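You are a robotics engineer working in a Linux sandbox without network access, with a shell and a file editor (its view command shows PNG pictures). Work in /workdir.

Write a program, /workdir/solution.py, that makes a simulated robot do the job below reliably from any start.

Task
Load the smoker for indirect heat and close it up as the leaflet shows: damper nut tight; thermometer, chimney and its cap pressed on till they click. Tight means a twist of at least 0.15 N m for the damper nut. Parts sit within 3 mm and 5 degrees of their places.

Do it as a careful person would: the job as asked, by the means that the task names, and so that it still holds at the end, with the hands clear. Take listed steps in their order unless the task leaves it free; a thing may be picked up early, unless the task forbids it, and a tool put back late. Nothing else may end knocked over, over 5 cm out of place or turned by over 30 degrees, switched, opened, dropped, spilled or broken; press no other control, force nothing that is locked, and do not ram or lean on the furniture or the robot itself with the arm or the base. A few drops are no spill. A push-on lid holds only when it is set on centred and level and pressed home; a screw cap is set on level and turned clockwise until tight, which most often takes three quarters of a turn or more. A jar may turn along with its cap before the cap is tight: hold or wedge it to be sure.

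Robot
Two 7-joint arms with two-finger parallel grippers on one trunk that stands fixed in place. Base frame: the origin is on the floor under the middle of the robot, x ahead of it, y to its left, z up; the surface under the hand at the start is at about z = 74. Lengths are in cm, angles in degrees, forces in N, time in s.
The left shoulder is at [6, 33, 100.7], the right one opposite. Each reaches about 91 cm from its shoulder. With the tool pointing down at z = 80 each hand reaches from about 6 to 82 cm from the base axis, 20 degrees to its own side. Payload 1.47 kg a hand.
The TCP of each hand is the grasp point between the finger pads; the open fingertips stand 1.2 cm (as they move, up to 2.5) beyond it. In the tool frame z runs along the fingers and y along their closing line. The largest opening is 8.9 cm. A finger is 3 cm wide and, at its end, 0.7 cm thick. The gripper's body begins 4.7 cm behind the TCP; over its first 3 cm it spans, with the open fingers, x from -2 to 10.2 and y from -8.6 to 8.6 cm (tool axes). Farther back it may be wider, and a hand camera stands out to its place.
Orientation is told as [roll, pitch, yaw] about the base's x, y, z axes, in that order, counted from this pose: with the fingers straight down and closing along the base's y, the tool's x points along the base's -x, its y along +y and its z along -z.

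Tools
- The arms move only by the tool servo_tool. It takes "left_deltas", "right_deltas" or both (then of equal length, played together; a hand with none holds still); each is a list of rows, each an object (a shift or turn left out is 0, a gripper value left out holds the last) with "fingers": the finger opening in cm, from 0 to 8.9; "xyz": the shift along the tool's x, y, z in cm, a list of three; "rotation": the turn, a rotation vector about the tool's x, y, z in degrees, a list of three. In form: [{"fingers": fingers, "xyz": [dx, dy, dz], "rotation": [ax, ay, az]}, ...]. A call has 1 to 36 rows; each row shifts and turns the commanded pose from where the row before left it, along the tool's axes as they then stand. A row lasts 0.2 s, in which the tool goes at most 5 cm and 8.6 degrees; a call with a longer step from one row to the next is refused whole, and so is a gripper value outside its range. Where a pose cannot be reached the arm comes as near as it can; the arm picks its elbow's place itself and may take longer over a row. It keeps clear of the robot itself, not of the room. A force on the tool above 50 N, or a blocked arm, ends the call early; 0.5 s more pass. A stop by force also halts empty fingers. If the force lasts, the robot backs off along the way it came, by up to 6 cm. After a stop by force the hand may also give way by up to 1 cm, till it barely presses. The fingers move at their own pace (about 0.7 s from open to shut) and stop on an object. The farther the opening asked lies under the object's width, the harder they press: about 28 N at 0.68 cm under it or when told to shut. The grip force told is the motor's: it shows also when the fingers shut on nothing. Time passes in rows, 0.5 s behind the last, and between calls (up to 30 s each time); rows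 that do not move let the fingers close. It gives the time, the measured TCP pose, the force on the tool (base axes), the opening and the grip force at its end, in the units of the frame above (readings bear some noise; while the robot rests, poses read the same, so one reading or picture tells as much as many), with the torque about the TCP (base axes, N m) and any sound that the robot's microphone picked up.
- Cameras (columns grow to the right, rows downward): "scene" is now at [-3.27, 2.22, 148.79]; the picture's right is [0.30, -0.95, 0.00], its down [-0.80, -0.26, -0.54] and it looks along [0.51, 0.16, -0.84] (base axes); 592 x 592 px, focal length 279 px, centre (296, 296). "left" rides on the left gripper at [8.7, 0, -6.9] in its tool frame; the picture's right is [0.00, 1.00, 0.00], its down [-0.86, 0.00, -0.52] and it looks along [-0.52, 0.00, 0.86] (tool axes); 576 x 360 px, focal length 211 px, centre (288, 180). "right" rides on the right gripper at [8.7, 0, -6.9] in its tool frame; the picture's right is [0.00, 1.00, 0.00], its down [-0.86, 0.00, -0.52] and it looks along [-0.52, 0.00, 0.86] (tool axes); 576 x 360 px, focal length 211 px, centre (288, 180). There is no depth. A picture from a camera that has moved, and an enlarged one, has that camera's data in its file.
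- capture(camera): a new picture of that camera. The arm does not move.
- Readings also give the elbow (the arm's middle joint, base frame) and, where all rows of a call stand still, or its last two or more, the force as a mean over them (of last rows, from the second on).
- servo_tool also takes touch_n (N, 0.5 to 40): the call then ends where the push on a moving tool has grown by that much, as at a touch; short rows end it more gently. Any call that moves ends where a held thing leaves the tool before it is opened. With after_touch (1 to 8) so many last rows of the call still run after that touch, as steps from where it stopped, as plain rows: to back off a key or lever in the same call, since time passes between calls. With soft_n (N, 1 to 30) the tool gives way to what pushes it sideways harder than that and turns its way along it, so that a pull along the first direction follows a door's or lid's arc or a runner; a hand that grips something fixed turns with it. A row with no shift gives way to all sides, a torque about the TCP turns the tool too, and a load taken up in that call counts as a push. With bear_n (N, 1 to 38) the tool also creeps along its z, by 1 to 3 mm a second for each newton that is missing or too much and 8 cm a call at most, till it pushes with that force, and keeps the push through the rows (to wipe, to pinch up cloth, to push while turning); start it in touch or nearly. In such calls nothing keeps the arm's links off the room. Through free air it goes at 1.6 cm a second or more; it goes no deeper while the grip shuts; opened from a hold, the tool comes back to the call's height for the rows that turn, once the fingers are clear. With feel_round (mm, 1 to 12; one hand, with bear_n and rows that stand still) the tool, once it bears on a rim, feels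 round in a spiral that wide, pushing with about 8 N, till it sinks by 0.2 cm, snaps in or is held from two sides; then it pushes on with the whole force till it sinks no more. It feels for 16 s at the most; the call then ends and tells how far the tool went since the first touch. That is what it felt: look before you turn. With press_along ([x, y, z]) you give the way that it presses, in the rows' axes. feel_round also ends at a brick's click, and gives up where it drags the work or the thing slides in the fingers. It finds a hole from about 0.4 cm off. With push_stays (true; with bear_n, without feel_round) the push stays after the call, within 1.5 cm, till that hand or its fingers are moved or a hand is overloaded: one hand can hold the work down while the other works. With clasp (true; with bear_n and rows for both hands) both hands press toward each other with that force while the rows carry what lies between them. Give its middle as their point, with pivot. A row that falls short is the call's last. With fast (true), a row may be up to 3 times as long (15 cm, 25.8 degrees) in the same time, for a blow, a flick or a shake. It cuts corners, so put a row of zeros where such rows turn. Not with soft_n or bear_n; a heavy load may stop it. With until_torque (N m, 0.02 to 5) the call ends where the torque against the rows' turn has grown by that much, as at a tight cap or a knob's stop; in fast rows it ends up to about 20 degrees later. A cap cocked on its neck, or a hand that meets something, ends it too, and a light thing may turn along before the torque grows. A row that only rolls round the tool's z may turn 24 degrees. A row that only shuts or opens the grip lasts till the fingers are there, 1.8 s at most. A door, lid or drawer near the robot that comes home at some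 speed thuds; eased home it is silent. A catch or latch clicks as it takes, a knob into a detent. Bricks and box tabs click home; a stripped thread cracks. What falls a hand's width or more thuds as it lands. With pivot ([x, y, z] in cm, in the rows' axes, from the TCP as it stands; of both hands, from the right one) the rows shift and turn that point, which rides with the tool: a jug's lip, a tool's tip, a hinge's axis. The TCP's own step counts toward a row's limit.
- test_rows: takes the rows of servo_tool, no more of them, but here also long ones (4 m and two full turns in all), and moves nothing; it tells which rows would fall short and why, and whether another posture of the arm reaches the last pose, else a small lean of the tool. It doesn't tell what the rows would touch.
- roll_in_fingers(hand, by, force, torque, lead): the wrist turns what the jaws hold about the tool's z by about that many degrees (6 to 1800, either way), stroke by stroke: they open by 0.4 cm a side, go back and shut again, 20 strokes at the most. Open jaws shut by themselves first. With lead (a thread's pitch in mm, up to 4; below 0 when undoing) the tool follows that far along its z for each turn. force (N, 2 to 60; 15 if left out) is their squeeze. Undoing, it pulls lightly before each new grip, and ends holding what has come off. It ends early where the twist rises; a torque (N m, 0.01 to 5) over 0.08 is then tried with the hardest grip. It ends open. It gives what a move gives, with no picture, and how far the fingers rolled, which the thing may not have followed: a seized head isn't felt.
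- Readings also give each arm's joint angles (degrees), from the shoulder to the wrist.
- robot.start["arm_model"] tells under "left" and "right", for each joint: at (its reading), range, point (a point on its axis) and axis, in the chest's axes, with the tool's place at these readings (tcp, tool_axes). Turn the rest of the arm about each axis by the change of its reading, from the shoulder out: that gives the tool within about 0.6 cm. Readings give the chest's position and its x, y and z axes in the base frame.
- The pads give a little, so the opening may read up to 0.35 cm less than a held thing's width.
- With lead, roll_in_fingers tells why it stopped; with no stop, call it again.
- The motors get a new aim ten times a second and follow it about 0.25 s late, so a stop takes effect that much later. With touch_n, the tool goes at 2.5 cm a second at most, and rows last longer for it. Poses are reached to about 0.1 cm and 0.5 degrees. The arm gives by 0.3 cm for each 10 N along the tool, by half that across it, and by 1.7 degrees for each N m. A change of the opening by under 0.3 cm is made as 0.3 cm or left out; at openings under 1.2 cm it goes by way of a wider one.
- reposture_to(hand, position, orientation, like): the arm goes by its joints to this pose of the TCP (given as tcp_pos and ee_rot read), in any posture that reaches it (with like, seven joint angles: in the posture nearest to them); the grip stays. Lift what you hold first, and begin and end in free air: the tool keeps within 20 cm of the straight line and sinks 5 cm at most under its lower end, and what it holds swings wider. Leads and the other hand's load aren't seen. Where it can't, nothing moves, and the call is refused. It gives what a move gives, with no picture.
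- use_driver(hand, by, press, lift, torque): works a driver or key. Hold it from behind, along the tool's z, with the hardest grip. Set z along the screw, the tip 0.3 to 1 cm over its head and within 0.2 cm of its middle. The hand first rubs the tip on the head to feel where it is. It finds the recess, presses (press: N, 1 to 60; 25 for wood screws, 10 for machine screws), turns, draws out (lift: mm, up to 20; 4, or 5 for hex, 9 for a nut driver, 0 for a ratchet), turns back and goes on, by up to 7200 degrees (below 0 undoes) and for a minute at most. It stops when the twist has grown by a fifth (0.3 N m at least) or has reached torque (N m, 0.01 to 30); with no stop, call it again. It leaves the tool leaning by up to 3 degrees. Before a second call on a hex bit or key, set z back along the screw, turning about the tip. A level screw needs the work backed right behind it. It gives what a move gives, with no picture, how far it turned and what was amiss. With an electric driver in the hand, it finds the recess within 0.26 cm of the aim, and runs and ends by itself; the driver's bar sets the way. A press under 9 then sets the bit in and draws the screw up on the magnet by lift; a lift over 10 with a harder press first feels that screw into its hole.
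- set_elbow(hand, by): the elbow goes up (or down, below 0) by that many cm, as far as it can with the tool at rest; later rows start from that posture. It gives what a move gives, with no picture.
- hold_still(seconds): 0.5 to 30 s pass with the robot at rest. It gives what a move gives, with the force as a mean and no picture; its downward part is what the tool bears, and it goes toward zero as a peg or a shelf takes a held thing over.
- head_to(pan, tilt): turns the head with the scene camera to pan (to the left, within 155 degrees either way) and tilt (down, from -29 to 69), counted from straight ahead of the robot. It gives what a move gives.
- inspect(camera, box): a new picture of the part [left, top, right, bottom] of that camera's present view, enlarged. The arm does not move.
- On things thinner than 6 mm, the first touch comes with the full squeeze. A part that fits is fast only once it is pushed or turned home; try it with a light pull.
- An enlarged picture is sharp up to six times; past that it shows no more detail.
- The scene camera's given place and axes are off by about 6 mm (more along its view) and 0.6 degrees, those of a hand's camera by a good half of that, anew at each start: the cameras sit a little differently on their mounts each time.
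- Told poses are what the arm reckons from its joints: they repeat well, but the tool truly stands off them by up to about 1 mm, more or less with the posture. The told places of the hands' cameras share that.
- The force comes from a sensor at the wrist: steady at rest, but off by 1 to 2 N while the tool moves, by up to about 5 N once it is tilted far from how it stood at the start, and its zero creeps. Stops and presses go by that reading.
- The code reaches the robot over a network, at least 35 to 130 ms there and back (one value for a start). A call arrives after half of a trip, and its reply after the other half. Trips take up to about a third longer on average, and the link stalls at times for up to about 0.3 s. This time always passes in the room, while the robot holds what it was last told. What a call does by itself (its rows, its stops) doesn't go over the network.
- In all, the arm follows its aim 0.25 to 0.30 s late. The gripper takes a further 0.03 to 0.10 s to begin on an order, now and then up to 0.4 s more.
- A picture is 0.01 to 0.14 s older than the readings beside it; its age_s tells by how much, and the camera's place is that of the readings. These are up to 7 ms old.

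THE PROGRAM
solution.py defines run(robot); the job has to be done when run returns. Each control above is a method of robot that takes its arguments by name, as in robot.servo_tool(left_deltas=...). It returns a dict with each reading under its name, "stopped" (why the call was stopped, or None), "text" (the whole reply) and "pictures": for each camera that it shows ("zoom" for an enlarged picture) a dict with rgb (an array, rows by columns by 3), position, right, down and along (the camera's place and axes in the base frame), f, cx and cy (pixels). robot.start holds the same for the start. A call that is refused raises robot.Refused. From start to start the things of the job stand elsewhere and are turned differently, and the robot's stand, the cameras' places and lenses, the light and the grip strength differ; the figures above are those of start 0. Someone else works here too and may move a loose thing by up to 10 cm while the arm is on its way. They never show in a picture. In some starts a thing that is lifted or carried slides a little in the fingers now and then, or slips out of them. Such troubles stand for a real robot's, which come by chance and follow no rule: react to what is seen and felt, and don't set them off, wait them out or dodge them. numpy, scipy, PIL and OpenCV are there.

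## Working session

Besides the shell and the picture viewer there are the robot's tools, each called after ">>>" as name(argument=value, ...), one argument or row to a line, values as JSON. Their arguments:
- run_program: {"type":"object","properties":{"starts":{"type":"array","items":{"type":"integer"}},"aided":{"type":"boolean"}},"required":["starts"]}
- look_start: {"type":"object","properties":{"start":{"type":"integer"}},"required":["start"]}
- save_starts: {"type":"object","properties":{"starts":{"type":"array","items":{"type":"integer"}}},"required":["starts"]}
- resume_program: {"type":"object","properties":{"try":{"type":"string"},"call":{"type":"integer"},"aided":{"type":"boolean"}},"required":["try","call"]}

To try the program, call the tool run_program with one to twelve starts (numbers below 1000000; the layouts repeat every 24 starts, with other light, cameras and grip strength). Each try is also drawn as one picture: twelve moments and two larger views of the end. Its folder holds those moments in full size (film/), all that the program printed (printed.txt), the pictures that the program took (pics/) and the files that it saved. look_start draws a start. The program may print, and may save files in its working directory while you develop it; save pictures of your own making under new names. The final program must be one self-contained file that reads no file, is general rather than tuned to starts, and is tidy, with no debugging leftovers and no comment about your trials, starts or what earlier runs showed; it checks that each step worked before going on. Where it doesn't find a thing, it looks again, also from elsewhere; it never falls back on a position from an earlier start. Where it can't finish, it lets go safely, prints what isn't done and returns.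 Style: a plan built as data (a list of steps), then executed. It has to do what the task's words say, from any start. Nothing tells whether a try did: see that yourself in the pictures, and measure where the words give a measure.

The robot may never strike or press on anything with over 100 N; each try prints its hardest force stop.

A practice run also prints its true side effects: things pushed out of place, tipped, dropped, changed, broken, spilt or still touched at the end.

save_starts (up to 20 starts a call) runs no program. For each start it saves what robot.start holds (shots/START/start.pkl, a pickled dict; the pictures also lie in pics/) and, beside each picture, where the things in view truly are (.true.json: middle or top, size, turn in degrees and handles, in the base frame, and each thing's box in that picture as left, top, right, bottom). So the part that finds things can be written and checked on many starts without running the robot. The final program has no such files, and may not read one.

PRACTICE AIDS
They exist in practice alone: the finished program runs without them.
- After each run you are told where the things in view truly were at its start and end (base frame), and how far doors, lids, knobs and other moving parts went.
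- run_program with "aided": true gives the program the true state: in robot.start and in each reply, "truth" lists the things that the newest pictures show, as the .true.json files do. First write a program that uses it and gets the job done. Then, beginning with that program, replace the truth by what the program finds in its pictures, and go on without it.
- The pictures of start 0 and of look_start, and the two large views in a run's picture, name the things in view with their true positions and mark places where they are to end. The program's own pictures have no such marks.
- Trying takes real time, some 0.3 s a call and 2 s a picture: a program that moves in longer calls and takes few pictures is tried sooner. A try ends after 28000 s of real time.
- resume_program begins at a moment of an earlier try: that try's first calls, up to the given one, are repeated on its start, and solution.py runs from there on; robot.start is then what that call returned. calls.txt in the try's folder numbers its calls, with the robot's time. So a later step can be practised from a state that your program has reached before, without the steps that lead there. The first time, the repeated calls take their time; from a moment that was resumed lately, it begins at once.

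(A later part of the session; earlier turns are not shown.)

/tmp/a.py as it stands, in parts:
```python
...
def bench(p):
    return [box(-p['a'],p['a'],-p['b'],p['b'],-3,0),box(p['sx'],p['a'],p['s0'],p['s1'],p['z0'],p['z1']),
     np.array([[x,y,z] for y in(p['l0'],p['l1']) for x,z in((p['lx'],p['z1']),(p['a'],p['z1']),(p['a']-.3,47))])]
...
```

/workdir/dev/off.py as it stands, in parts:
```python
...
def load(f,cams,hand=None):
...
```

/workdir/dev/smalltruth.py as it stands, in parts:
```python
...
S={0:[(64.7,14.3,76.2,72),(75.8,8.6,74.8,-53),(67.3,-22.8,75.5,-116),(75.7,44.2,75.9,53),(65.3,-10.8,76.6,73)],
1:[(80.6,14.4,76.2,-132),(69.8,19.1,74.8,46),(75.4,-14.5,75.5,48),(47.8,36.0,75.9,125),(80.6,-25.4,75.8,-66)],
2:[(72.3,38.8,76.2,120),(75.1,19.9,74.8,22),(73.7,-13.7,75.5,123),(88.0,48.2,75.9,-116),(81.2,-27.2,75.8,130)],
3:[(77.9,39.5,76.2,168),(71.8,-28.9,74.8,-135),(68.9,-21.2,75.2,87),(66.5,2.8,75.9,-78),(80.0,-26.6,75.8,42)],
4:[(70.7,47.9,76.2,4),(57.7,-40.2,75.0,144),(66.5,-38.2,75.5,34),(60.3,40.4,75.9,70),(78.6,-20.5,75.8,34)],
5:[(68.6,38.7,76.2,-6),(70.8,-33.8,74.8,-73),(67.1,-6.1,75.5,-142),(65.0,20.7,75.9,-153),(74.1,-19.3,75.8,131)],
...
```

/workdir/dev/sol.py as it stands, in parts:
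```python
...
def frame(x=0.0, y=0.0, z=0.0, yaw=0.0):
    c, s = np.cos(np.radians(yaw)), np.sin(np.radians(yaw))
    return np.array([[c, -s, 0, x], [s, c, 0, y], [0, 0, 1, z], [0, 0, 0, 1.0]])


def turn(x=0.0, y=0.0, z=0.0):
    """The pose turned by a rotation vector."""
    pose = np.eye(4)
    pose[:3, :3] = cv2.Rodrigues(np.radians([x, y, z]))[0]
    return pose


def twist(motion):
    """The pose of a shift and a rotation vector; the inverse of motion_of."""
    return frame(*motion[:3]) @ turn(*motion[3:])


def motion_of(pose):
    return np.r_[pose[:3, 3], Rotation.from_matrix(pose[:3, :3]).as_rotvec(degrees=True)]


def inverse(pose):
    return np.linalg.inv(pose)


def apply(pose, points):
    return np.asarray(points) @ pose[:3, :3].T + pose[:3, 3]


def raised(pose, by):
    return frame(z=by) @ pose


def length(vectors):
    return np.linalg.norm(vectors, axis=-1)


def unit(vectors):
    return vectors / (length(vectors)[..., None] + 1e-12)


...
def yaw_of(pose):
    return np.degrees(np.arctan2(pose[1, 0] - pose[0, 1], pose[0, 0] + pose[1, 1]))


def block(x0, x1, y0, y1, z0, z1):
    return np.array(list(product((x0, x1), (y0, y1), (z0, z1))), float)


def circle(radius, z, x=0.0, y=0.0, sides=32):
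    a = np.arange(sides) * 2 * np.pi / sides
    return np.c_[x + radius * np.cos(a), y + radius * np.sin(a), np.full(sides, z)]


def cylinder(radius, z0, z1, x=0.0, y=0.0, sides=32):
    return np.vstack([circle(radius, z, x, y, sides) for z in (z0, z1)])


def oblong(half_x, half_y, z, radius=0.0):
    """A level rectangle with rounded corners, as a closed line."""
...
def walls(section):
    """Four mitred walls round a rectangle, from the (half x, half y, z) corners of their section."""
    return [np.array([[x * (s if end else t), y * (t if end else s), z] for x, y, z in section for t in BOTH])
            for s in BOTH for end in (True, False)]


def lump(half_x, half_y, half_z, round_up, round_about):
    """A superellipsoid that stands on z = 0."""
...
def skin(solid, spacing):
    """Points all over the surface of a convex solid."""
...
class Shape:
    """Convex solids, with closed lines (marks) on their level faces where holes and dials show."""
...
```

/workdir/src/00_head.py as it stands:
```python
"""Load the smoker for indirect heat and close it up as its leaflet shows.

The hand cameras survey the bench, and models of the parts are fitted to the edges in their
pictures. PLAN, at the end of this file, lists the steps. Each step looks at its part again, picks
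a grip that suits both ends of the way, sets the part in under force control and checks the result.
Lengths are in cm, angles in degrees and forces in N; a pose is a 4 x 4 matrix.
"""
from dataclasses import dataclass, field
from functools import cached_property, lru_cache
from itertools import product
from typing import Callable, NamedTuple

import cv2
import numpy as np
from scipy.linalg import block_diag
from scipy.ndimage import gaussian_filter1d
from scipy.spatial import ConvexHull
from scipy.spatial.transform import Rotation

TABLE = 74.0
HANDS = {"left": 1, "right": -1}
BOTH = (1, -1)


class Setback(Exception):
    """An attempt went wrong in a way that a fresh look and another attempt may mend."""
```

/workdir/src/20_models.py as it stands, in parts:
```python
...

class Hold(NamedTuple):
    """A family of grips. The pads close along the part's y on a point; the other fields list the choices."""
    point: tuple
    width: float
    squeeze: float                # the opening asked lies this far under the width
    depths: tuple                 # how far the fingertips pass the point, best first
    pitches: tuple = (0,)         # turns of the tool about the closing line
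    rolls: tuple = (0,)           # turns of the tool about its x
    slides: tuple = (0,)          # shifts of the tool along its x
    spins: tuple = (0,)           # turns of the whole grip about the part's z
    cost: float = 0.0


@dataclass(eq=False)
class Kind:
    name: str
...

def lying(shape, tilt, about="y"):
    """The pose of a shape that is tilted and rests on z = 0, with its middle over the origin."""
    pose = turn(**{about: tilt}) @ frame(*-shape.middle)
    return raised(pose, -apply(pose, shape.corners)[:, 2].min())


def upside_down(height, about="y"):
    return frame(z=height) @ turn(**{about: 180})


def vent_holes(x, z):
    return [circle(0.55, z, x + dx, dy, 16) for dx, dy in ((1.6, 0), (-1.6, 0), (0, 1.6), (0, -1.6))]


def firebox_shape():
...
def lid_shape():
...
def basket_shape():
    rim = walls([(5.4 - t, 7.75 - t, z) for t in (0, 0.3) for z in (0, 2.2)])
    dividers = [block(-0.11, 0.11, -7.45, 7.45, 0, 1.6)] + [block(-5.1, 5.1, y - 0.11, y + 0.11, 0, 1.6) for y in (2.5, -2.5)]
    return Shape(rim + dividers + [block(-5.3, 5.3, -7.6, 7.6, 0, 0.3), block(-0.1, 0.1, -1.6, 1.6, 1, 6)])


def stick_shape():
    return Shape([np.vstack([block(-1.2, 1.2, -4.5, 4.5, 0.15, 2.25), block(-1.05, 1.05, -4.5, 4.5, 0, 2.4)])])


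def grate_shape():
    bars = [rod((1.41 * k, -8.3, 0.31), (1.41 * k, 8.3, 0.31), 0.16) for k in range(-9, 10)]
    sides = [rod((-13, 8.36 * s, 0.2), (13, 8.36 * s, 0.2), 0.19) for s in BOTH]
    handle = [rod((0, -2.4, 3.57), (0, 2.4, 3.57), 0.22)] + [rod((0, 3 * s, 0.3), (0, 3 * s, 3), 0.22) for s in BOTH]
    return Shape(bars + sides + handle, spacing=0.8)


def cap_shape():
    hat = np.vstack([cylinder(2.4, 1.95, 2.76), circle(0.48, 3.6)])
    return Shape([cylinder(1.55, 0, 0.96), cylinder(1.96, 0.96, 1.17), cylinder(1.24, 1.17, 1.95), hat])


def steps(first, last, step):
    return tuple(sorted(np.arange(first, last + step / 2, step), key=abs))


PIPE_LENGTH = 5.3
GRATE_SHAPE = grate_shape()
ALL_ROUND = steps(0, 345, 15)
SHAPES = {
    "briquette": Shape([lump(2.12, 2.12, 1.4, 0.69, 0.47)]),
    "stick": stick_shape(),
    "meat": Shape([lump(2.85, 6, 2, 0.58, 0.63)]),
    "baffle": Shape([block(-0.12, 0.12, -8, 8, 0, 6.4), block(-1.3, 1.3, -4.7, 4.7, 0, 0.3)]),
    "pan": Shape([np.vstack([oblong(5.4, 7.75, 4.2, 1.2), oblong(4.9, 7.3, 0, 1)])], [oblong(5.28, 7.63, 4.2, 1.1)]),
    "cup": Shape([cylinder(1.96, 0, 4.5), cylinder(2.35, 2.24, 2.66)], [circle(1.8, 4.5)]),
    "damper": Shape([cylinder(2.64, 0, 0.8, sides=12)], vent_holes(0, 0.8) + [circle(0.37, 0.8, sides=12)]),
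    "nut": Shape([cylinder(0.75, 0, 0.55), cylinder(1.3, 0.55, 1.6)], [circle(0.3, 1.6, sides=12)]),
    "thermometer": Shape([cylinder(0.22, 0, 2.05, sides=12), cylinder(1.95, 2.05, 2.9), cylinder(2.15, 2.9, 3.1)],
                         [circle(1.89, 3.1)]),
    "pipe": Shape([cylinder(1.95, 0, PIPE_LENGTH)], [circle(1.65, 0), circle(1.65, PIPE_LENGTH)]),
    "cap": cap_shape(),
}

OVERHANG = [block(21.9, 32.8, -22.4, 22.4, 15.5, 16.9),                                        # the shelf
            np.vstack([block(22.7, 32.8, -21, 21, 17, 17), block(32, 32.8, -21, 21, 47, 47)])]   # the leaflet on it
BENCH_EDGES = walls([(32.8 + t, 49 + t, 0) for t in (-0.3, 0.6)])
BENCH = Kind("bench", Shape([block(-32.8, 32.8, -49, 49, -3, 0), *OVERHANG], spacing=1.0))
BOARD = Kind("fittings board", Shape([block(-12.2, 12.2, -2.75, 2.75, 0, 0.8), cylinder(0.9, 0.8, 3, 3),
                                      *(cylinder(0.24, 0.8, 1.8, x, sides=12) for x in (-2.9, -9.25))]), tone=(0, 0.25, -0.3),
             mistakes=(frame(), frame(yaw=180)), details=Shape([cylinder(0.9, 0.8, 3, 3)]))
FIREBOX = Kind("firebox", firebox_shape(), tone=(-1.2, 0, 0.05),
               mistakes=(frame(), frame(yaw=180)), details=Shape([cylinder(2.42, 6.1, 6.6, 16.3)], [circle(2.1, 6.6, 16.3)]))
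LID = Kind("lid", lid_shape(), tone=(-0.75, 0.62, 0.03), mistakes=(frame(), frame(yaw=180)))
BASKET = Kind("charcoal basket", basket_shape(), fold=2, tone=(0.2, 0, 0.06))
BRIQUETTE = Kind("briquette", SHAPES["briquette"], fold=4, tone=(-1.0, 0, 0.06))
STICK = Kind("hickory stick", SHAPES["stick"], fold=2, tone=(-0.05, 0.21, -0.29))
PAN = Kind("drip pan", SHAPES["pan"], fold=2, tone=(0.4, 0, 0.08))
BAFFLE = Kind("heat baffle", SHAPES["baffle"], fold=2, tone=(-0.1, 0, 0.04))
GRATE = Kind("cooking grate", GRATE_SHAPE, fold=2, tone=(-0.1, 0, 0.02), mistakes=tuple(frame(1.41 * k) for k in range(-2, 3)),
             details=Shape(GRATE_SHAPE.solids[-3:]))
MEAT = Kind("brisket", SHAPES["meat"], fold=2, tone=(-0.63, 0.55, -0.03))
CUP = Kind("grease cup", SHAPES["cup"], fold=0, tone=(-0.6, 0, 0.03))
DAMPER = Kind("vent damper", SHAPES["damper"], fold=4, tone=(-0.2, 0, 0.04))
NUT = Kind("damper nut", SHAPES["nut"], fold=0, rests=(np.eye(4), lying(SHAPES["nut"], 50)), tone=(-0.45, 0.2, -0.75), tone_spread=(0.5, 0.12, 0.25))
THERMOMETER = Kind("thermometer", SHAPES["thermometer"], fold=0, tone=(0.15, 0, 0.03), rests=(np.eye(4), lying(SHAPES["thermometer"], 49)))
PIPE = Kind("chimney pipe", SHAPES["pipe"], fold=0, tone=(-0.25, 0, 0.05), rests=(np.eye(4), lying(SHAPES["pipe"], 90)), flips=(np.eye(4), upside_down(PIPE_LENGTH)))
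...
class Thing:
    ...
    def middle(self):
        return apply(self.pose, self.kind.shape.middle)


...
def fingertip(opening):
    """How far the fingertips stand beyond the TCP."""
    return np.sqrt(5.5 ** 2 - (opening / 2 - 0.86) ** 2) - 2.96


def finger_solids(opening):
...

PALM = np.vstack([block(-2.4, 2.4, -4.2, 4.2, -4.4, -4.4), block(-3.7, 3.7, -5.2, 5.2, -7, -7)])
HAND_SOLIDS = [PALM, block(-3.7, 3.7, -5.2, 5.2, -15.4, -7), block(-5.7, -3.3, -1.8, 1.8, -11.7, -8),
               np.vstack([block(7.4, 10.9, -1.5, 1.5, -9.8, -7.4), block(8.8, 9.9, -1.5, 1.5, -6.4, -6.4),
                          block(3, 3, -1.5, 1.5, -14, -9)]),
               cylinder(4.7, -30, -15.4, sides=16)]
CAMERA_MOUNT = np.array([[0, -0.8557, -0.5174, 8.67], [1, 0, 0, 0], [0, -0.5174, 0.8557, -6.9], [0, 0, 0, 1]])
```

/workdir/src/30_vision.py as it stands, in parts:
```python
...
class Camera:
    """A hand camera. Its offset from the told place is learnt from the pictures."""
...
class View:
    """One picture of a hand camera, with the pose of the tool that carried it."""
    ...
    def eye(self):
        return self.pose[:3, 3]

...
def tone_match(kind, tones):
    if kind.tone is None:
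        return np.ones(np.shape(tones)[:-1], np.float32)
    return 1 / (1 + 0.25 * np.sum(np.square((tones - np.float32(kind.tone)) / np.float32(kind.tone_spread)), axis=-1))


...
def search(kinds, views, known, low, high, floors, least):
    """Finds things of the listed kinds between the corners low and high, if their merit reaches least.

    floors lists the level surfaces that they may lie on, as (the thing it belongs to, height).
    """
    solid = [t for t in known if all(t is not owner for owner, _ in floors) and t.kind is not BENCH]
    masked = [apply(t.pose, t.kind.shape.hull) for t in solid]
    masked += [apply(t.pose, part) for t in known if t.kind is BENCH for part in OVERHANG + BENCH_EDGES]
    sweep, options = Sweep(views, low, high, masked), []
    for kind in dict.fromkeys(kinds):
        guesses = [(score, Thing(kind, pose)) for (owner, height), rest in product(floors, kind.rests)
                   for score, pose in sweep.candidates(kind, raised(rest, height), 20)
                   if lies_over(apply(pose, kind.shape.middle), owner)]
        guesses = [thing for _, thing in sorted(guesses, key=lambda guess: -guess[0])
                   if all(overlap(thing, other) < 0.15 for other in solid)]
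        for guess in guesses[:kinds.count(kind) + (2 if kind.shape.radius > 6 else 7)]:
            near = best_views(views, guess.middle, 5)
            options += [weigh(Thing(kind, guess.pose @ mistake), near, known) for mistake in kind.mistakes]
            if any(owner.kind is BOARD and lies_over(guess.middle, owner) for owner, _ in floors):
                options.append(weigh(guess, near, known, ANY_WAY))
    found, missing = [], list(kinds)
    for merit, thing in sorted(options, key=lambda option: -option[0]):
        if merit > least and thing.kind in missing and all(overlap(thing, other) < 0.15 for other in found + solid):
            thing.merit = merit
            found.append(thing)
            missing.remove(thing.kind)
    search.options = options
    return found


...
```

```bash
cd /workdir
python - <<'EOF'
p='src/10_geometry.py'; s=open(p).read()
s=s.replace('''    return np.degrees(np.arctan2(pose[1, 0] - pose[0, 1], pose[0, 0] + pose[1, 1]))
''','''    return np.degrees(np.arctan2(pose[..., 1, 0] - pose[..., 0, 1], pose[..., 0, 0] + pose[..., 1, 1]))


def tilt_of(pose):
    return np.degrees(np.arccos(np.clip(pose[..., 2, 2], -1, 1)))


def gap(a, b):
    """The distance and the angle between two poses."""
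    motion = motion_of(inverse(a) @ b)
    return length(motion[:3]), length(motion[3:])


def between(a, b, share):
    motion = motion_of(inverse(a) @ b)
    return a @ twist(share * motion)


def spread_out(poses, points):
    """The points as they stand at each of the poses, as arrays of x, y and z."""
    return np.moveaxis(poses[:, :3, :3].astype(np.float32) @ points.T.astype(np.float32)
                       + poses[:, :3, 3:].astype(np.float32), 1, 0)
''')
open(p,'w').write(s)

p='src/20_models.py'; s=open(p).read()
a=s.index('class Hold('); b=s.index('def lying(')
s=s[:a]+'''DOWN = np.diag([-1.0, 1, -1, 1])     # the tool with its fingers down, closing along y


class Hold(NamedTuple):
    """A family of grips on a part: the pads close on one of the points, along its y unless spun."""
    points: tuple                 # best first
    width: float
    squeeze: float                # the opening asked lies this far under the width
    depths: tuple                 # how far the fingertips pass the point, best first
    pitches: tuple = (0,)         # turns of the tool about the closing line
    rolls: tuple = (0,)           # turns of the tool about its x
    spins: tuple = (0,)           # turns of the grip about the part's z
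    slant: float = 0.0            # how the faces that are gripped lean about the tool's x
    cost: float = 0.0


@dataclass(eq=False)
class Kind:
    name: str
    shape: Shape
    tone: tuple = None            # log brightness, log red/green and log blue/green against the bench
    fold: int = 1                 # how often it looks the same in one turn about z; 0 if it is round
    flips: tuple = (np.eye(4),)   # other turns that leave it the same
    rests: tuple = (np.eye(4),)   # how it may lie on a level surface, upright first
    mistakes: tuple = (np.eye(4),)    # poses that a first search may take for its own
    details: Shape = None         # the features that tell those apart
    hollow: Shape = None          # what stands in the gripper's way, where that is less than the shape
    holds: tuple = ()
    may_drop: float = 0.0         # how far over its place it may be let go if the fingers find no room

    @cached_property
    def symmetries(self):
        turns = self.fold or 24
        return np.array([flip @ frame(yaw=360 * k / turns) for flip in self.flips for k in range(turns)])

    @property
    def small(self):
        return self.shape.radius < 4


'''+s[b:]
a=s.index('PIPE_LENGTH = '); b=s.index('@dataclass(eq=False)\nclass Thing')
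s=s[:a]+'''PIPE_LENGTH = 5.3
SHAPES = {
    "board": Shape([block(-12.2, 12.2, -2.75, 2.75, 0, 0.8), cylinder(0.9, 0.8, 3, 3),
                    *(cylinder(0.24, 0.8, 1.8, x, sides=12) for x in (-2.9, -9.25))]),
    "briquette": Shape([lump(2.12, 2.12, 1.4, 0.69, 0.47)]),
    "meat": Shape([lump(2.85, 6, 2, 0.58, 0.63)]),
    "baffle": Shape([block(-0.12, 0.12, -8, 8, 0, 6.4), block(-1.3, 1.3, -4.7, 4.7, 0, 0.3)]),
    "pan": Shape([np.vstack([oblong(5.4, 7.75, 4.2, 1.2), oblong(4.9, 7.3, 0, 1)])], [oblong(5.28, 7.63, 4.2, 1.1)]),
    "grate": grate_shape(),
    "cup": Shape([cylinder(1.96, 0, 4.5), cylinder(2.35, 2.24, 2.66)], [circle(1.8, 4.5)]),
    "damper": Shape([cylinder(2.64, 0, 0.8, sides=12)], vent_holes(0, 0.8) + [circle(0.37, 0.8, sides=12)]),
    "nut": Shape([cylinder(0.75, 0, 0.55), cylinder(1.3, 0.55, 1.6)], [circle(0.3, 1.6, sides=12)]),
    "thermometer": Shape([cylinder(0.22, 0, 2.05, sides=12), cylinder(1.95, 2.05, 2.9), cylinder(2.15, 2.9, 3.1)],
                         [circle(1.89, 3.1)]),
    "pipe": Shape([cylinder(1.95, 0, PIPE_LENGTH)], [circle(1.65, 0), circle(1.65, PIPE_LENGTH)]),
    "cap": cap_shape(),
}
HALF_TURN = (frame(), frame(yaw=180))
LEANS, ANY_PITCH = steps(-30, 30, 10), steps(-165, 180, 15)

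# The bench, with its origin in the middle of its top: the shelf and leaflet over it, and what stands round it.
OVERHANG = [block(21.9, 32.8, -22.4, 22.4, 15.5, 16.9),
            np.vstack([block(22.7, 32.8, -21, 21, 17, 17), block(32, 32.8, -21, 21, 47, 47)])]
BENCH_EDGES = walls([(32.8 + t, 49 + t, 0) for t in (-0.3, 0.6)])
SURROUNDINGS = Kind("surroundings", Shape([
    block(32.8, 60, -120, 120, 0, 90), block(-18, 12, 55.5, 80, 0, 6.5), block(13, 33, 66, 120, 0, 32),
    block(-33, 13, 77, 120, 0, 16), block(10, 24, -120, -55, 0, 20)], spacing=50))
PILLARS = Kind("pillars of the arms", Shape([cylinder(8, 0, 110, 6, 33 * s, 12) for s in BOTH], spacing=50))

BENCH = Kind("bench", Shape([block(-32.8, 32.8, -49, 49, -3, 0), *OVERHANG], spacing=1.0))
BOARD = Kind("fittings board", SHAPES["board"], (0, 0.25, -0.3), mistakes=HALF_TURN,
             details=Shape([cylinder(0.9, 0.8, 3, 3)]))
FIREBOX = Kind("firebox", firebox_shape(), (-1.2, 0, 0.05), mistakes=HALF_TURN,
               details=Shape([cylinder(2.42, 6.1, 6.6, 16.3)], [circle(2.1, 6.6, 16.3)]))
BASKET = Kind("charcoal basket", basket_shape(), (0.2, 0, 0.06), fold=2,
              holds=[Hold([(0, 0, 5)], 0.27, 1, (1.5, 1, 0.6), LEANS, spins=(90,))])
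BRIQUETTE = Kind("briquette", SHAPES["briquette"], (-1.0, 0, 0.06), fold=4, may_drop=1.6,
                 holds=[Hold([(0, 0, 1.4)], 4.28, 0.45, (0.3, 0, -0.3, -0.6), LEANS, steps(-16, 16, 8))])
STICK = Kind("hickory stick", stick_shape(), (-0.05, 0.21, -0.29), fold=2, may_drop=0.5,
             holds=[Hold([(0, y, 1.2) for y in steps(-3, 3, 1)], 2.4, 1, (0.8, 0.4, 0), LEANS, spins=(90,))])
PAN = Kind("drip pan", SHAPES["pan"], (0.4, 0, 0.08), fold=2,
           hollow=Shape(walls([(5.4, 7.75, 4.2), (5.28, 7.63, 4.2), (4.9, 7.3, 0), (4.78, 7.18, 0)])),
           holds=[Hold([(5.22 * s, 0, 3.2)], 0.27, 1, (1.3, 0.8, 0.4), LEANS, spins=(90,), slant=-5 * s) for s in BOTH])
BAFFLE = Kind("heat baffle", SHAPES["baffle"], (-0.1, 0, 0.04), fold=2,
              holds=[Hold([(0, y, 5.4) for y in steps(-4, 4, 2)], 0.27, 1, (1.2, 0.8, 0.4), LEANS, spins=(90,))])
GRATE = Kind("cooking grate", SHAPES["grate"], (-0.1, 0, 0.02), fold=2,
             mistakes=[frame(1.41 * k) for k in range(-2, 3)], details=Shape(SHAPES["grate"].solids[-3:]),
             holds=[Hold([(0, 0, 3.57)], 0.5, 1, (1.4, 1), LEANS, spins=(90,))])
MEAT = Kind("brisket", SHAPES["meat"], (-0.63, 0.55, -0.03), fold=2, may_drop=0.3,
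            holds=[Hold([(0, 0, 2)], 5.72, 0.3, (1.4, 1, 0.6), LEANS, spins=(90,))])
LID = Kind("lid", lid_shape(), (-0.75, 0.62, 0.03), mistakes=HALF_TURN,
           holds=[Hold([(0, 0, 9.6)], 1.8, 2, (1.5, 1), LEANS, spins=(90, 270))])
CUP = Kind("grease cup", SHAPES["cup"], (-0.6, 0, 0.03), fold=0,
           holds=[Hold([(0, 0, 3.9)], 3.92, 0.45, (1, 0.7, 0.4, 0), ANY_PITCH)])
DAMPER = Kind("vent damper", SHAPES["damper"], (-0.2, 0, 0.04), fold=4,
              holds=[Hold([(0, 0, 0.4)], 5.1, 0.6, (0.25, 0.1, 0, -0.15), steps(-40, 40, 10), spins=(15, 45, 75))])
NUT = Kind("damper nut", SHAPES["nut"], (-0.45, 0.2, -0.75), fold=0, rests=(frame(), lying(SHAPES["nut"], 50)),
           holds=[Hold([(0, 0, 1.1)], 2.58, 0.6, (0.65, 0.4, 0.2), ANY_PITCH)])
THERMOMETER = Kind("thermometer", SHAPES["thermometer"], (0.15, 0, 0.03), fold=0,
                   rests=(frame(), lying(SHAPES["thermometer"], 49)),
                   holds=[Hold([(0, 0, 2.7)], 4.3, 1, (0.9, 0.6, 0.3), ANY_PITCH)])
PIPE = Kind("chimney pipe", SHAPES["pipe"], (-0.25, 0, 0.05), fold=0, flips=(frame(), upside_down(PIPE_LENGTH)),
            rests=(frame(), lying(SHAPES["pipe"], 90)),
            holds=[Hold([(0, 0, 3.6), (0, 0, 2.7)], 3.9, 1, (1.2, 0.6, 0.2), ANY_PITCH)])
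CAP = Kind("chimney cap", SHAPES["cap"], (-0.86, 0, 0.03), fold=0, rests=(frame(), lying(SHAPES["cap"], 66)),
           holds=[Hold([(0, 0, 2.35)], 4.75, 1, (1, 0.7, 0.4), ANY_PITCH)])


'''+s[b:]
s=s.replace('''PALM = np''','''@lru_cache
def finger_points(opening):
    """Points on the fingers, and coarser ones on the rest of the hand."""
    solids = finger_solids(opening)
    return (np.vstack([skin(solid, 0.3) for solid in solids[:2]]),
            np.vstack([skin(solid, 1.0) for solid in solids[2:]] + [HAND_POINTS]))


PALM = np''')
s=s.replace('''CAMERA_MOUNT =''','''HAND_POINTS = np.vstack([skin(solid, spacing) for solid, spacing in zip(HAND_SOLIDS, (1, 2, 1.2, 1, 3.5))])
CAMERA_MOUNT =''')
open(p,'w').write(s)
p='src/30_vision.py'; s=open(p).read()
s=s.replace("np.float32(kind.tone_spread)","np.float32([0.5, 0.12, 0.15])")
s=s.replace("for part in OVERHANG + BENCH_EDGES]","\n               for part in OVERHANG + BENCH_EDGES + SURROUNDINGS.shape.solids[1:]]").replace("is BENCH \n","is BENCH\n")
open(p,'w').write(s)
EOF
cat > src/40_arm.py <<'EOF'
# --------------------------------------------------------------------------------------------- arm

class Lost(Setback):
    """The part has left the fingers."""


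def pace(start, poses, step, angle):
    """Poses along straight lines through the given ones, at most a step and an angle apart."""
    paced = []
    for a, b in zip([start, *poses], poses):
        distance, turned = gap(a, b)
        count = max(int(np.ceil(max(distance / step, turned / angle) - 1e-6)), 1)
        paced += [between(a, b, (k + 1) / count) for k in range(count)]
    return paced


def rows_through(start, poses):
    motions = [motion_of(inverse(a) @ b) for a, b in zip([start, *poses], poses)]
    return [{"xyz": motion[:3].tolist(), "rotation": motion[3:].tolist()} for motion in motions]


class Arm:
    """One arm with its gripper and camera. Both arms share the latest readings."""

    def __init__(self, robot, name, readings):
        self.robot, self.name, self.side, self.readings = robot, name, HANDS[name], readings
        self.shoulder = np.add(readings["chest position"], (6, 33 * self.side, 0))
        self.camera = Camera(readings["pictures"][name]["position"] - (self.pose @ CAMERA_MOUNT)[:3, 3])
        self.load, self.load_pose = None, None      # the thing in the fingers and its pose in the tool frame

    def read(self, what):
        return self.readings[f"{self.name}_{what}"]

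    @property
    def pose(self):
        pose = frame(*self.read("tcp_pos"))
        pose[:3, :3] = Rotation.from_euler("xyz", self.read("ee_rot"), degrees=True).as_matrix()
        return pose @ DOWN

    @property
    def opening(self):
        return max(self.read("grip_width"), 0.0)

    def call(self, control, **arguments):
        reply = getattr(self.robot, control)(**arguments)
        self.readings.update(reply)
        if self.load:
            self.load.pose = self.pose @ self.load_pose
        return reply

    def servo(self, rows, **options):
        """Plays the rows. Returns the reply of the call that was stopped, or else of the last."""
        for first in range(0, len(rows), 36):
            reply = self.call("servo_tool", **{f"{self.name}_deltas": rows[first:first + 36]}, **options)
            if reply["stopped"]:
                break
        if self.load and (self.opening < 0.12 or "left the" in (reply["stopped"] or "")):
            raise Lost(f"the {self.load.kind.name} left the fingers")
        return reply

    def move(self, *poses, step=3.5, opening=None):
        """Moves through free air."""
        rows = rows_through(self.pose, pace(self.pose, poses, step, 8)) + [{}]
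        if opening is not None:
            rows[0]["fingers"] = float(opening)
        stopped = self.servo(rows)["stopped"]
        distance, angle = gap(self.pose, poses[-1])
        if stopped or distance > 1 or angle > 4:
            raise Setback(f"the {self.name} arm did not get there: {stopped or 'it fell short'}")

    def align(self, pose):
        """Moves a short way, as exactly as the arm can."""
        for _ in range(2):
            distance, angle = gap(self.pose, pose)
            if distance > 0.03 or angle > 0.25:
                self.move(pose, step=1.5)

    def feel_to(self, pose, force, step=0.4):
        """Moves toward a pose till something resists. Returns how far it then still is from it."""
        self.servo(rows_through(self.pose, pace(self.pose, [pose], step, 2)), touch_n=force)
        return length(pose[:3, 3] - self.pose[:3, 3])

    def bear_down(self, force, feel=None, seconds=1.0):
        """Presses straight down, feeling round for the way in if feel (mm) is given."""
        options = {"feel_round": feel} if feel else {}
        return self.servo([{}] * round(seconds / 0.2), bear_n=force, press_along=(-self.pose[2, :3]).tolist(), **options)

    def set_fingers(self, opening):
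        self.servo([{"fingers": float(np.clip(opening, 0, 8.9))}, {}])

    def can_follow(self, poses):
        kept = [poses[i] for i in np.unique(np.linspace(len(poses) - 1, 0, 34).round().astype(int))]
        reply = self.robot.test_rows(**{f"{self.name}_deltas": rows_through(self.pose, kept)})
        return f"{self.name} hand would fall short" not in reply

    def look(self, points=None):
        """A view from the hand, enlarged to the points if there are any."""
        box = np.array([0, 0, 576, 360])
        if points is not None:
            local = apply(inverse(self.pose @ CAMERA_MOUNT @ twist(self.camera.offset)), points)
            lens = self.robot.start["pictures"][self.name]
            pixels = np.clip(lens["f"] * local[:, :2] / np.maximum(local[:, 2:], 1) + box[2:] / 2, 0, box[2:])
            size = box[2:] * np.clip(((np.ptp(pixels, axis=0) + 16) / box[2:]).max(), 0.2, 1)
            corner = np.clip((pixels.min(0) + pixels.max(0) - size) / 2, 0, box[2:] - size)
            box = np.r_[corner, corner + size].round().astype(int)
        if box[2] - box[0] > 520:
            picture = self.robot.capture(camera=self.name)["pictures"][self.name]
        else:
            picture = self.robot.inspect(camera=self.name, box=box.tolist())["pictures"]["zoom"]
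        return View(picture, self.camera, self.opening)

    def heading(self, poses):
        """The tool's yaw, counted within the range that the last joint can turn through."""
        out = poses[..., :3, 3] - 24.7 * poses[..., :3, 2] - self.shoulder
        azimuth = np.degrees(np.arctan2(out[..., 1], out[..., 0]))
        turned = self.side * (yaw_of(poses @ DOWN) - azimuth) % 360
        return azimuth + self.side * turned, turned

    def strain(self, poses):
        """How hard the poses are for the arm: nothing when they are easy, 1 at the limit of what is safe."""
        along = poses[..., :3, 2]
        back = self.shoulder - (poses[..., :3, 3] - 24.7 * along)
        out = 7.6 * unit(back - np.sum(back * along, axis=-1, keepdims=True) * along) - back
        reach = length(out)
        dip = np.arccos(np.clip((35.1 ** 2 + reach ** 2 - 29.8 ** 2) / (70.2 * reach), -1, 1)) + np.radians(12.7)
        dip -= np.arcsin(out[..., 2] / reach)
        bend = np.degrees(np.arctan2(-along[..., 2], np.sum(along[..., :2] * unit(out[..., :2]), axis=-1)) - dip)
        return np.max([np.zeros_like(reach), (reach - 56) / 6.5, (22 - reach) / 8, (15 - bend) / 40,
                       (np.abs(self.heading(poses)[1] - 180) - 115) / 33], axis=0)
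EOF
cat > src/50_planning.py <<'EOF'
# ---------------------------------------------------------------------------------------- planning

class Relief:
    """The height of everything that stands about, over a square of the table, and the bench's overhang."""

    def __init__(self, things, bench, middle, half, cell):
        self.bench, self.cell, self.low = bench, cell, np.asarray(middle[:2]) - half
        self.heights = np.full((int(2 * half / cell),) * 2, TABLE, np.float32)
        self.widened = {}
        for thing in [*things, Thing(SURROUNDINGS, bench.pose), Thing(PILLARS, frame())]:
            if thing is not bench:
                shape = thing.kind.hollow or thing.kind.shape
                for solid, planes in zip(shape.solids, shape.planes):
                    self.add(apply(thing.pose, solid), planes @ inverse(thing.pose))

    def add(self, solid, planes):
        cells = (solid[:, :2] - self.low) / self.cell
        first = np.maximum(cells.min(0).round().astype(int), 0)
        last = np.minimum(cells.max(0).round().astype(int) + 1, len(self.heights))
        if np.all(last > first):
            inside = np.zeros(last - first, np.uint8)
            cv2.fillConvexPoly(inside, cv2.convexHull(((cells - first)[:, ::-1] * 16).round().astype(np.int32)), 1, shift=4)
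            index = np.argwhere(inside) + first
            roof = planes[planes[:, 2] > 0.15]
            tops = (-((self.low + self.cell * index) @ roof[:, :2].T + roof[:, 3]) / roof[:, 2]).min(1)
            self.heights[tuple(index.T)] = np.maximum(self.heights[tuple(index.T)], np.minimum(tops, solid[:, 2].max()))

    def lift(self, poses, points, margin):
        """How far each pose would have to rise for the points to clear everything, with a margin sideways."""
        size = 2 * round(margin / self.cell) + 1
        if size not in self.widened:
            self.widened[size] = cv2.dilate(self.heights, cv2.getStructuringElement(cv2.MORPH_ELLIPSE, (size, size)))
        lifts = [np.zeros(0)]
        for first in range(0, len(poses), 200):
            x, y, z = spread_out(poses[first:first + 200], points)
            i, j = (np.clip((c - np.float32(low)) / self.cell + 0.5, 0, len(self.heights) - 1).astype(np.int32)
                    for c, low in zip((x, y), self.low))
            lifts.append((self.widened[size][i, j] - z).max(1))
        return np.concatenate(lifts)

    def hand_lift(self, poses, opening, margin):
        fingers, hand = finger_points(round(opening, 1))
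        return np.maximum(self.lift(poses, fingers, margin) + 0.1, self.lift(poses, hand, margin + 0.4) + 0.5)

    def cramped(self, poses, points, margin):
        """Which poses bring the points within the margin of the shelf or the leaflet."""
        x, y, z = spread_out(inverse(self.bench.pose) @ poses, points)
        return np.any((x > 21.9 - margin + 0.31 * np.maximum(z - 19, 0)) & (np.abs(y) < 22.4 + margin)
                      & (z > 15.5 - margin), axis=1)


def sweep_poses(arm, start, end):
    """Poses from start to end; the tool turns the way that the last joint allows."""
    yaws = [arm.heading(pose)[0] for pose in (start, end)]
    leans = [motion_of(pose @ DOWN @ frame(yaw=-yaw)) for pose, yaw in zip((start, end), yaws)]
    change = leans[1] - leans[0]
    count = int(max(length(change[:3]) / 2.5, np.hypot(length(change[3:]), yaws[1] - yaws[0]) / 7.5)) + 1
    return [twist(leans[0] + share * change) @ frame(yaw=yaws[0] + share * (yaws[1] - yaws[0])) @ DOWN
            for share in np.linspace(0, 1, count + 1)]


def route(arm, relief, start, end, opening, load=None):
    """Poses that lead from start to end, no higher than it takes to clear everything; None if there are none.

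    load holds the points of what the hand carries, in the tool frame.
    """
    points = np.vstack([*finger_points(round(opening, 1)), *([] if load is None else [load])])[::2]
    front = relief.bench.pose[0, 3]
    for limit, margin in ((999, 2), (front + 8, 2), (front, 2), (front - 12, 2), (999, 1), (front, 1), (front - 12, 1)):
        stops = [start, *(frame(min(limit - pose[0, 3], 0)) @ pose for pose in (start, end)), end]
        poses = np.array([pose for a, b in zip(stops, stops[1:]) if a is not b and max(gap(a, b)) > 1e-3
                          for pose in sweep_poses(arm, a, b)] or [end])
        needed = poses[:, 2, 3] + relief.lift(poses, points, margin) + 0.75 * margin
        needed[[0, -1]] = np.maximum(needed[[0, -1]], poses[[0, -1], 2, 3])
        needed = maximum_filter1d(needed, 3)
        poses[:, 2, 3] = np.maximum(poses[:, 2, 3], np.minimum(np.maximum.accumulate(needed),
                                                              np.maximum.accumulate(needed[::-1])[::-1]))
        allowed = max(1.15, *arm.strain(np.array([start, end])) + 0.05)
        if arm.strain(poses).max() < allowed and not relief.cramped(poses, points, 0.75 * margin).any():
            return [*poses, end]
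    return None


class Grip(NamedTuple):
    hold: Hold
    pose: np.ndarray              # of the tool, in the part's frame
    cost: float


@lru_cache
def grips_of(kind):
    grips = []
    for hold in kind.holds:
        for (i, point), (j, depth), pitch, roll, spin in product(enumerate(hold.points), enumerate(hold.depths),
                                                                 hold.pitches, hold.rolls, hold.spins):
            pose = (frame(*point, spin) @ DOWN @ turn(x=hold.slant) @ turn(y=pitch) @ turn(x=roll)
                    @ frame(z=depth - fingertip(hold.width)))
            grips.append(Grip(hold, pose, hold.cost + 0.3 * i + 0.4 * j + min(abs(pitch), 60) / 40 + abs(roll) / 12))
    return grips


class Transfer(NamedTuple):
    cost: float
    arm: Arm
    hold: Hold
    grip: np.ndarray              # the tool in the part's frame
    opening: float                # of the fingers on their way down to the part
    goal: np.ndarray              # the part's pose at the end, as the grip suits it
    drop: float


def release_opening(width):
    return max(width + 0.55, 1.4)


def ease(arms, relief, poses, max_tilt):
    """For each arm, what the poses cost it; infinity where they are out of the question."""
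    tilt = tilt_of(poses @ DOWN)
    strain = np.array([arm.strain(poses) for arm in arms])
    fine = np.flatnonzero((tilt <= max_tilt) & (strain.min(0) < 1))
    strain = np.maximum(strain, [arm.strain(raised(poses, 4)) - 0.1 for arm in arms])
    cost = np.full(len(poses), np.inf)
    for margin, price in ((1, 1.5), (2.5, 0)):
        fine = fine[~(relief.cramped(poses[fine], HAND_POINTS, margin) | relief.cramped(raised(poses[fine], 4), HAND_POINTS, margin))]
        cost[fine] = price
    return np.where(strain < 1, cost + (tilt / 40) ** 2 + 2 * strain ** 2, np.inf)


def pick_costs(arms, around, without, poses, width):
    """What it costs each arm to grip at the poses, and how wide to open for it."""
    costs = ease(arms, around, poses, 70)
    price, opening = np.full(len(poses), np.inf), np.zeros(len(poses))
    left = np.flatnonzero(np.isfinite(costs.min(0)))
    left = left[without.hand_lift(poses[left], width, 0.1) <= 0]
    for room, margin, extra in ((0.9, 0.5, 0), (0.6, 0.3, 0.5), (0.35, 0.1, 1.5)):
        wide = min(max(width + 2 * room, 1.3), 8.8)
        clear = around.hand_lift(poses[left], wide, margin) <= 0
        price[left[clear]], opening[left[clear]] = extra, wide
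        left = left[~clear]
    return costs + price, opening


def place_costs(arms, relief, poses, width, max_tilt, may_drop):
    """What it costs each arm to let go at the poses, and from how much higher it has to do that."""
    costs = ease(arms, relief, poses, max_tilt)
    price, drop = np.full(len(poses), np.inf), np.zeros(len(poses))
    left = np.flatnonzero(np.isfinite(costs.min(0)))
    for margin, extra in ((0.1, 2), (0.3, 0.5), (0.5, 0)):
        lift = np.max([relief.hand_lift(poses[left], wide, margin) for wide in (width, release_opening(width))], axis=0)
        left, lift = left[lift <= may_drop], np.maximum(lift[lift <= may_drop], 0)
        better = extra + 2.5 * lift < price[left]
        price[left[better]], drop[left[better]] = (extra + 2.5 * lift)[better], lift[better]
    return costs + price, drop


def transfers(arms, part, goal, things, bench, max_tilt):
    """The ways to take a part from where it lies to a goal pose, best first."""
    kind, others = part.kind, [thing for thing in things if thing is not part]
    around, without = (Relief(group, bench, part.middle, 32, 0.1) for group in (things, others))
    there = Relief(others, bench, goal[:3, 3], 32, 0.1)
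    found = []
    for hold in kind.holds:
        grips = [grip for grip in grips_of(kind) if grip.hold is hold]
        local = kind.symmetries[None] @ np.array([grip.pose for grip in grips])[:, None]
        shape, flat = (len(arms), *local.shape[:2]), local.reshape(-1, 4, 4)
        pick, opening = pick_costs(arms, around, without, part.pose @ flat, hold.width)
        useful = np.repeat(np.isfinite(pick.reshape(shape)).any(axis=(0, 2)), shape[2])
        place, drop = np.full_like(pick, np.inf), np.zeros(len(flat))
        place[:, useful], drop[useful] = place_costs(arms, there, goal @ flat[useful], hold.width, max_tilt, kind.may_drop)
        for (a, arm), (g, grip) in product(enumerate(arms), enumerate(grips)):
            own = slice(g * shape[2], (g + 1) * shape[2])
            if np.isfinite(pick[a, own].min() + place[a, own].min()):
                turns = [arm.heading(pose @ flat[own])[0] for pose in (part.pose, goal)]
                pairs = pick[a, own, None] + place[a, own] + np.abs(turns[0][:, None] - turns[1]) / 300
                i, j = np.unravel_index(pairs.argmin(), pairs.shape)
                found.append(Transfer(grip.cost + pairs[i, j], arm, hold, local[g, i], opening[own][i],
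                                      goal @ local[g, j] @ inverse(local[g, i]), drop[own][j]))
    return sorted(found, key=lambda transfer: transfer.cost)


def looking_at(point, distance, heading, elevation):
    """The tool pose whose camera looks at a point, from a heading and down by an elevation."""
    tool = frame(yaw=heading) @ turn(y=elevation - 58.8) @ DOWN
    camera = tool @ CAMERA_MOUNT
    return frame(*(point - distance * camera[:3, 2] - camera[:3, 3])) @ tool
EOF
sed -i 's/from scipy.ndimage import gaussian_filter1d/from scipy.ndimage import gaussian_filter1d, maximum_filter1d/' src/00_head.py
python dev/build.py; grep -rh -i "left the\|leaves\|slip" runs/011_start0/log.txt runs/012_start0/log.txt runs/011_start0/calls.txt runs/012_start0/calls.txt | cut -c1-400 | head; grep -rh "fall short" runs/00[3-9]_start0/{log,printed}.txt 2>/dev/null| cut -c1-500 | head -5; cat runs/015_start3/log.txt
```

```text
1212 lines
{'stopped': None, 'text': 'left hand would fall short: row 1, 2, 3 (row 1: joint 1 at its end (1 is at the shoulder); short by 16.1 cm and 0.0 degrees; no clear posture reaches the last pose from here)', 'left hand would fall short': 'row 1, 2, 3 (row 1: joint 1 at its end (1 is at the shoulder); short by 16.1 cm and 0.0 degrees; no clear posture reaches the last pose from here)', 'truth': [{'name': 'smoker firebox', 'centre': [50.5, 10.6, 80.1], 'size': [32.8, 19.1, 12.3], 'yaw': -90.0, 'tilt':
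left 0 [ 0.06 -0.01  0.01] [-10.6, 15.2, -28.9, 89.6, 10.0, 108.4, -175.2] None
left 1 [-0.08 -0.01 -0.07] [4.5, -22.5, -7.3, 133.8, 30.0, 72.0, -102.5] None
left 2 [ 0.02  0.   -0.01] [-1.1, 8.2, 17.7, 109.3, -19.7, 34.1, 29.4] None
left 3 [ 0.05 -0.08 -0.02] [-22.3, 7.8, 7.0, 109.6, 12.7, 33.1, -24.4] None
left [-30.6, -37.3, -10.6, 123.3, -6.5, 93.8, -129.7] [-6.3, 26.91, 127.09]
right 0 [-0.15 -0.07  0.06] [79.6, -36.7, -73.4, 113.6, -8.3, 95.7, -119.6] None
right 1 [ 0.06 -0.01  0.01] [78.2, -21.0, -45.1, 130.4, 15.2, 48.1, -65.9] None
right 2 [-0.01  0.01  0.07] [66.1, 25.8, -42.8, 92.0, 2.9, 40.9, 28.5] None
right 3 [-0.08  0.01  0.03] [51.9, 5.7, -47.5, 115.2, 1.8, 29.6, 4.5] None
right [38.7, -64.9, -37.4, 119.2, -37.2, 114.7, -87.2] [-11.3, -50.99, 116.89]
```

```bash
cd /workdir && grep -h -i "stop" runs/01[12]_start0/{log,calls,printed}.txt | grep -v "changed by as much" | cut -c1-420 | head -12; head -c 1200 runs/013_start24/calls.txt
```

```text
shut p [75.45, -6.74, 92.81] [2.0, 12.7, -156.3] F [-0.7, 0.6, 1.2] [-1.83, 0.16, 3.28] Tq [-0.06, -0.01, -0.01] w 4.49 g 0.0 None t 79.6 ['stops so far: 1, the hardest at 68 N']
lifted p [75.49, -6.91, 98.66] [1.7, 12.4, -156.4] F [-0.9, 0.3, 0.4] [-0.85, 0.2, 0.38] Tq [-0.01, -0.15, 0.05] w 4.49 g 0.1 None t 82.7 ['stops so far: 1, the hardest at 68 N']
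damper set p [50.46, 20.64, 93.85] [0.2, 0.0, -105.4] F [0.0, -0.1, 0.0] None Tq [0.03, -0.01, 0.01] w 4.49 g 0.0 None t 97.5 ['stops so far: 1, the hardest at 68 N']
lifted p [50.43, 20.56, 95.2] [0.2, 0.0, -105.4] F [-0.1, -0.3, 0.0] [0.02, -0.17, -0.03] Tq [0.04, -0.01, 0.0] w 6.49 g 0.1 None t 100.9 ['stops so far: 1, the hardest at 68 N']
1 2.6 s head_to
2 2.7 s capture
3 5.2 s servo_tool
4 7.7 s servo_tool
5 9.7 s servo_tool
6 12.1 s servo_tool
7 13.3 s servo_tool
8 14.4 s servo_tool
9 16.4 s servo_tool
10 17.6 s servo_tool
11 17.8 s capture
12 17.9 s capture
13 20.3 s servo_tool
14 21.7 s servo_tool
15 24.9 s servo_tool
16 26.0 s servo_tool
17 26.8 s servo_tool
18 28.2 s servo_tool
19 29.5 s servo_tool
20 29.6 s capture
21 32.0 s servo_tool
22 36.1 s servo_tool
23 37.9 s servo_tool
24 39.5 s servo_tool
25 40.3 s servo_tool
26 41.9 s servo_tool
27 43.7 s servo_tool
28 44.7 s servo_tool
29 47.6 s servo_tool
30 47.7 s capture
31 47.9 s capture
32 51.4 s servo_tool
33 53.6 s servo_tool
34 53.7 s capture
35 54.0 s capture
36 60.2 s servo_tool
37 61.6 s servo_tool
38 68.1 s servo_tool
39 69.5 s servo_tool
40 70.6 s servo_tool
41 71.4 s servo_tool
42 72.6 s servo_tool
43 72.8 s capture
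44 72.9 s capture
```

```bash
cd /workdir && cut -c1-330 runs/011_start0/log.txt | head -9; grep -n -B1 -A3 "lid" runs/012_start0/log.txt | cut -c1-330 | head -24
```

```text
down p [30.13, 60.4, 80.31] [0.0, -0.3, 5.7] F [-0.3, 0.2, 0.1] None Tq [-0.03, -0.04, 0.0] w 2.48 g 0.0 None t 10.8 {}
shut p [30.17, 60.39, 80.28] [0.0, -0.3, 5.7] F [0.3, 0.2, 0.0] [-0.05, 0.0, 0.47] Tq [-0.01, 0.02, 0.0] w 0.27 g 25.9 None t 13.2 {}
lifted p [30.19, 60.36, 94.28] [-0.1, -0.3, 5.7] F [0.2, 0.1, 0.0] [0.17, 0.2, 0.07] Tq [-0.02, 0.04, 0.0] w 0.0 g 22.9 None t 16.5 {}
near p [50.54, 20.18, 84.31] [-0.4, -0.1, -0.2] F [0.1, 0.2, -0.1] None Tq [-0.04, 0.02, 0.0] w 0.0 g 23.1 None t 26.3 {}
set p [50.61, 20.21, 83.08] [0.3, 0.1, -0.2] F [0.0, 0.0, 0.0] None Tq [0.01, 0.02, -0.01] w 0.0 g 23.2 None t 29.9 {}
   off [ 0.02 -0.02 -0.21]
open p [50.61, 20.22, 83.09] [0.3, 0.1, -0.2] F [0.1, 0.2, 0.0] [0.07, 0.1, -0.12] Tq [-0.02, 0.03, 0.0] w 1.19 g 0.0 None t 31.8 {}
lifted p [50.61, 20.21, 95.03] [0.3, 0.1, -0.2] F [-0.1, 0.2, -0.1] [0.13, 0.18, -0.12] Tq [-0.01, -0.02, 0.0] w 1.19 g 0.0 None t 35.0 {}
want [50.58513269 20.22995614 77.        ]
15-lifted p [52.31, 44.74, 100.84] [0.3, 0.1, -3.4] F [-0.1, 0.1, -6.2] [0.07, 0.03, -6.22] Tq [0.0, -0.02, -0.01] w 1.8 g 28.1 None t 46.7 []
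16:    smoker lid [52.1, 44.7, 95.1] -93.0 0
17:    lid thermometer [67.3, -22.8, 75.5] -116.0 0
18-near p [50.57, 13.06, 97.5] [0.1, -0.1, -0.4] F [0.1, 0.2, 0.1] None Tq [-0.03, 0.0, 0.0] w 0.0 g 23.2 None t 57.6 []
19-set p [50.62, 13.06, 95.99] [-0.4, 0.2, 0.1] F [0.0, 0.2, -0.1] None Tq [-0.04, 0.01, -0.01] w 0.0 g 22.5 None t 61.3 []
20-   off [ 0.06  0.03 -0.35]
--
23-    smoker firebox [50.5, 10.6, 80.1] -90.0 0
24:    smoker lid [53.0, 41.5, 79.2] -99.0 0
25:    lid thermometer [67.3, -22.8, 75.5] -116.0 0
26-down p [75.5, -6.8, 92.65] [2.2, 13.0, -156.5] F [-0.2, -0.1, 0.5] None Tq [0.03, -0.02, 0.07] w 7.0 g 0.1 stopped in row 1 (right hand): the force on the tool changed by as much as was asked; the commanded pose now lies on the row's line, as far along as the tool got t 77.2 ['stops so far: 1, the hardest at 68 N']
27-shut p [75.45, -6.74, 92.81] [2.0, 12.7, -156.3] F [-0.7, 0.6, 1.2] [-1.83, 0.16, 3.28] Tq [-0.06, -0.01, -0.01] w 4.49 g 0.0 None t 79.6 ['stops so far: 1, the hardest at 68 N']
28-lifted p [75.49, -6.91, 98.66] [1.7, 12.4, -156.4] F [-0.9, 0.3, 0.4] [-0.85, 0.2, 0.38] Tq [-0.01, -0.15, 0.05] w 4.49 g 0.1 None t 82.7 ['stops so far: 1, the hardest at 68 N']
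```

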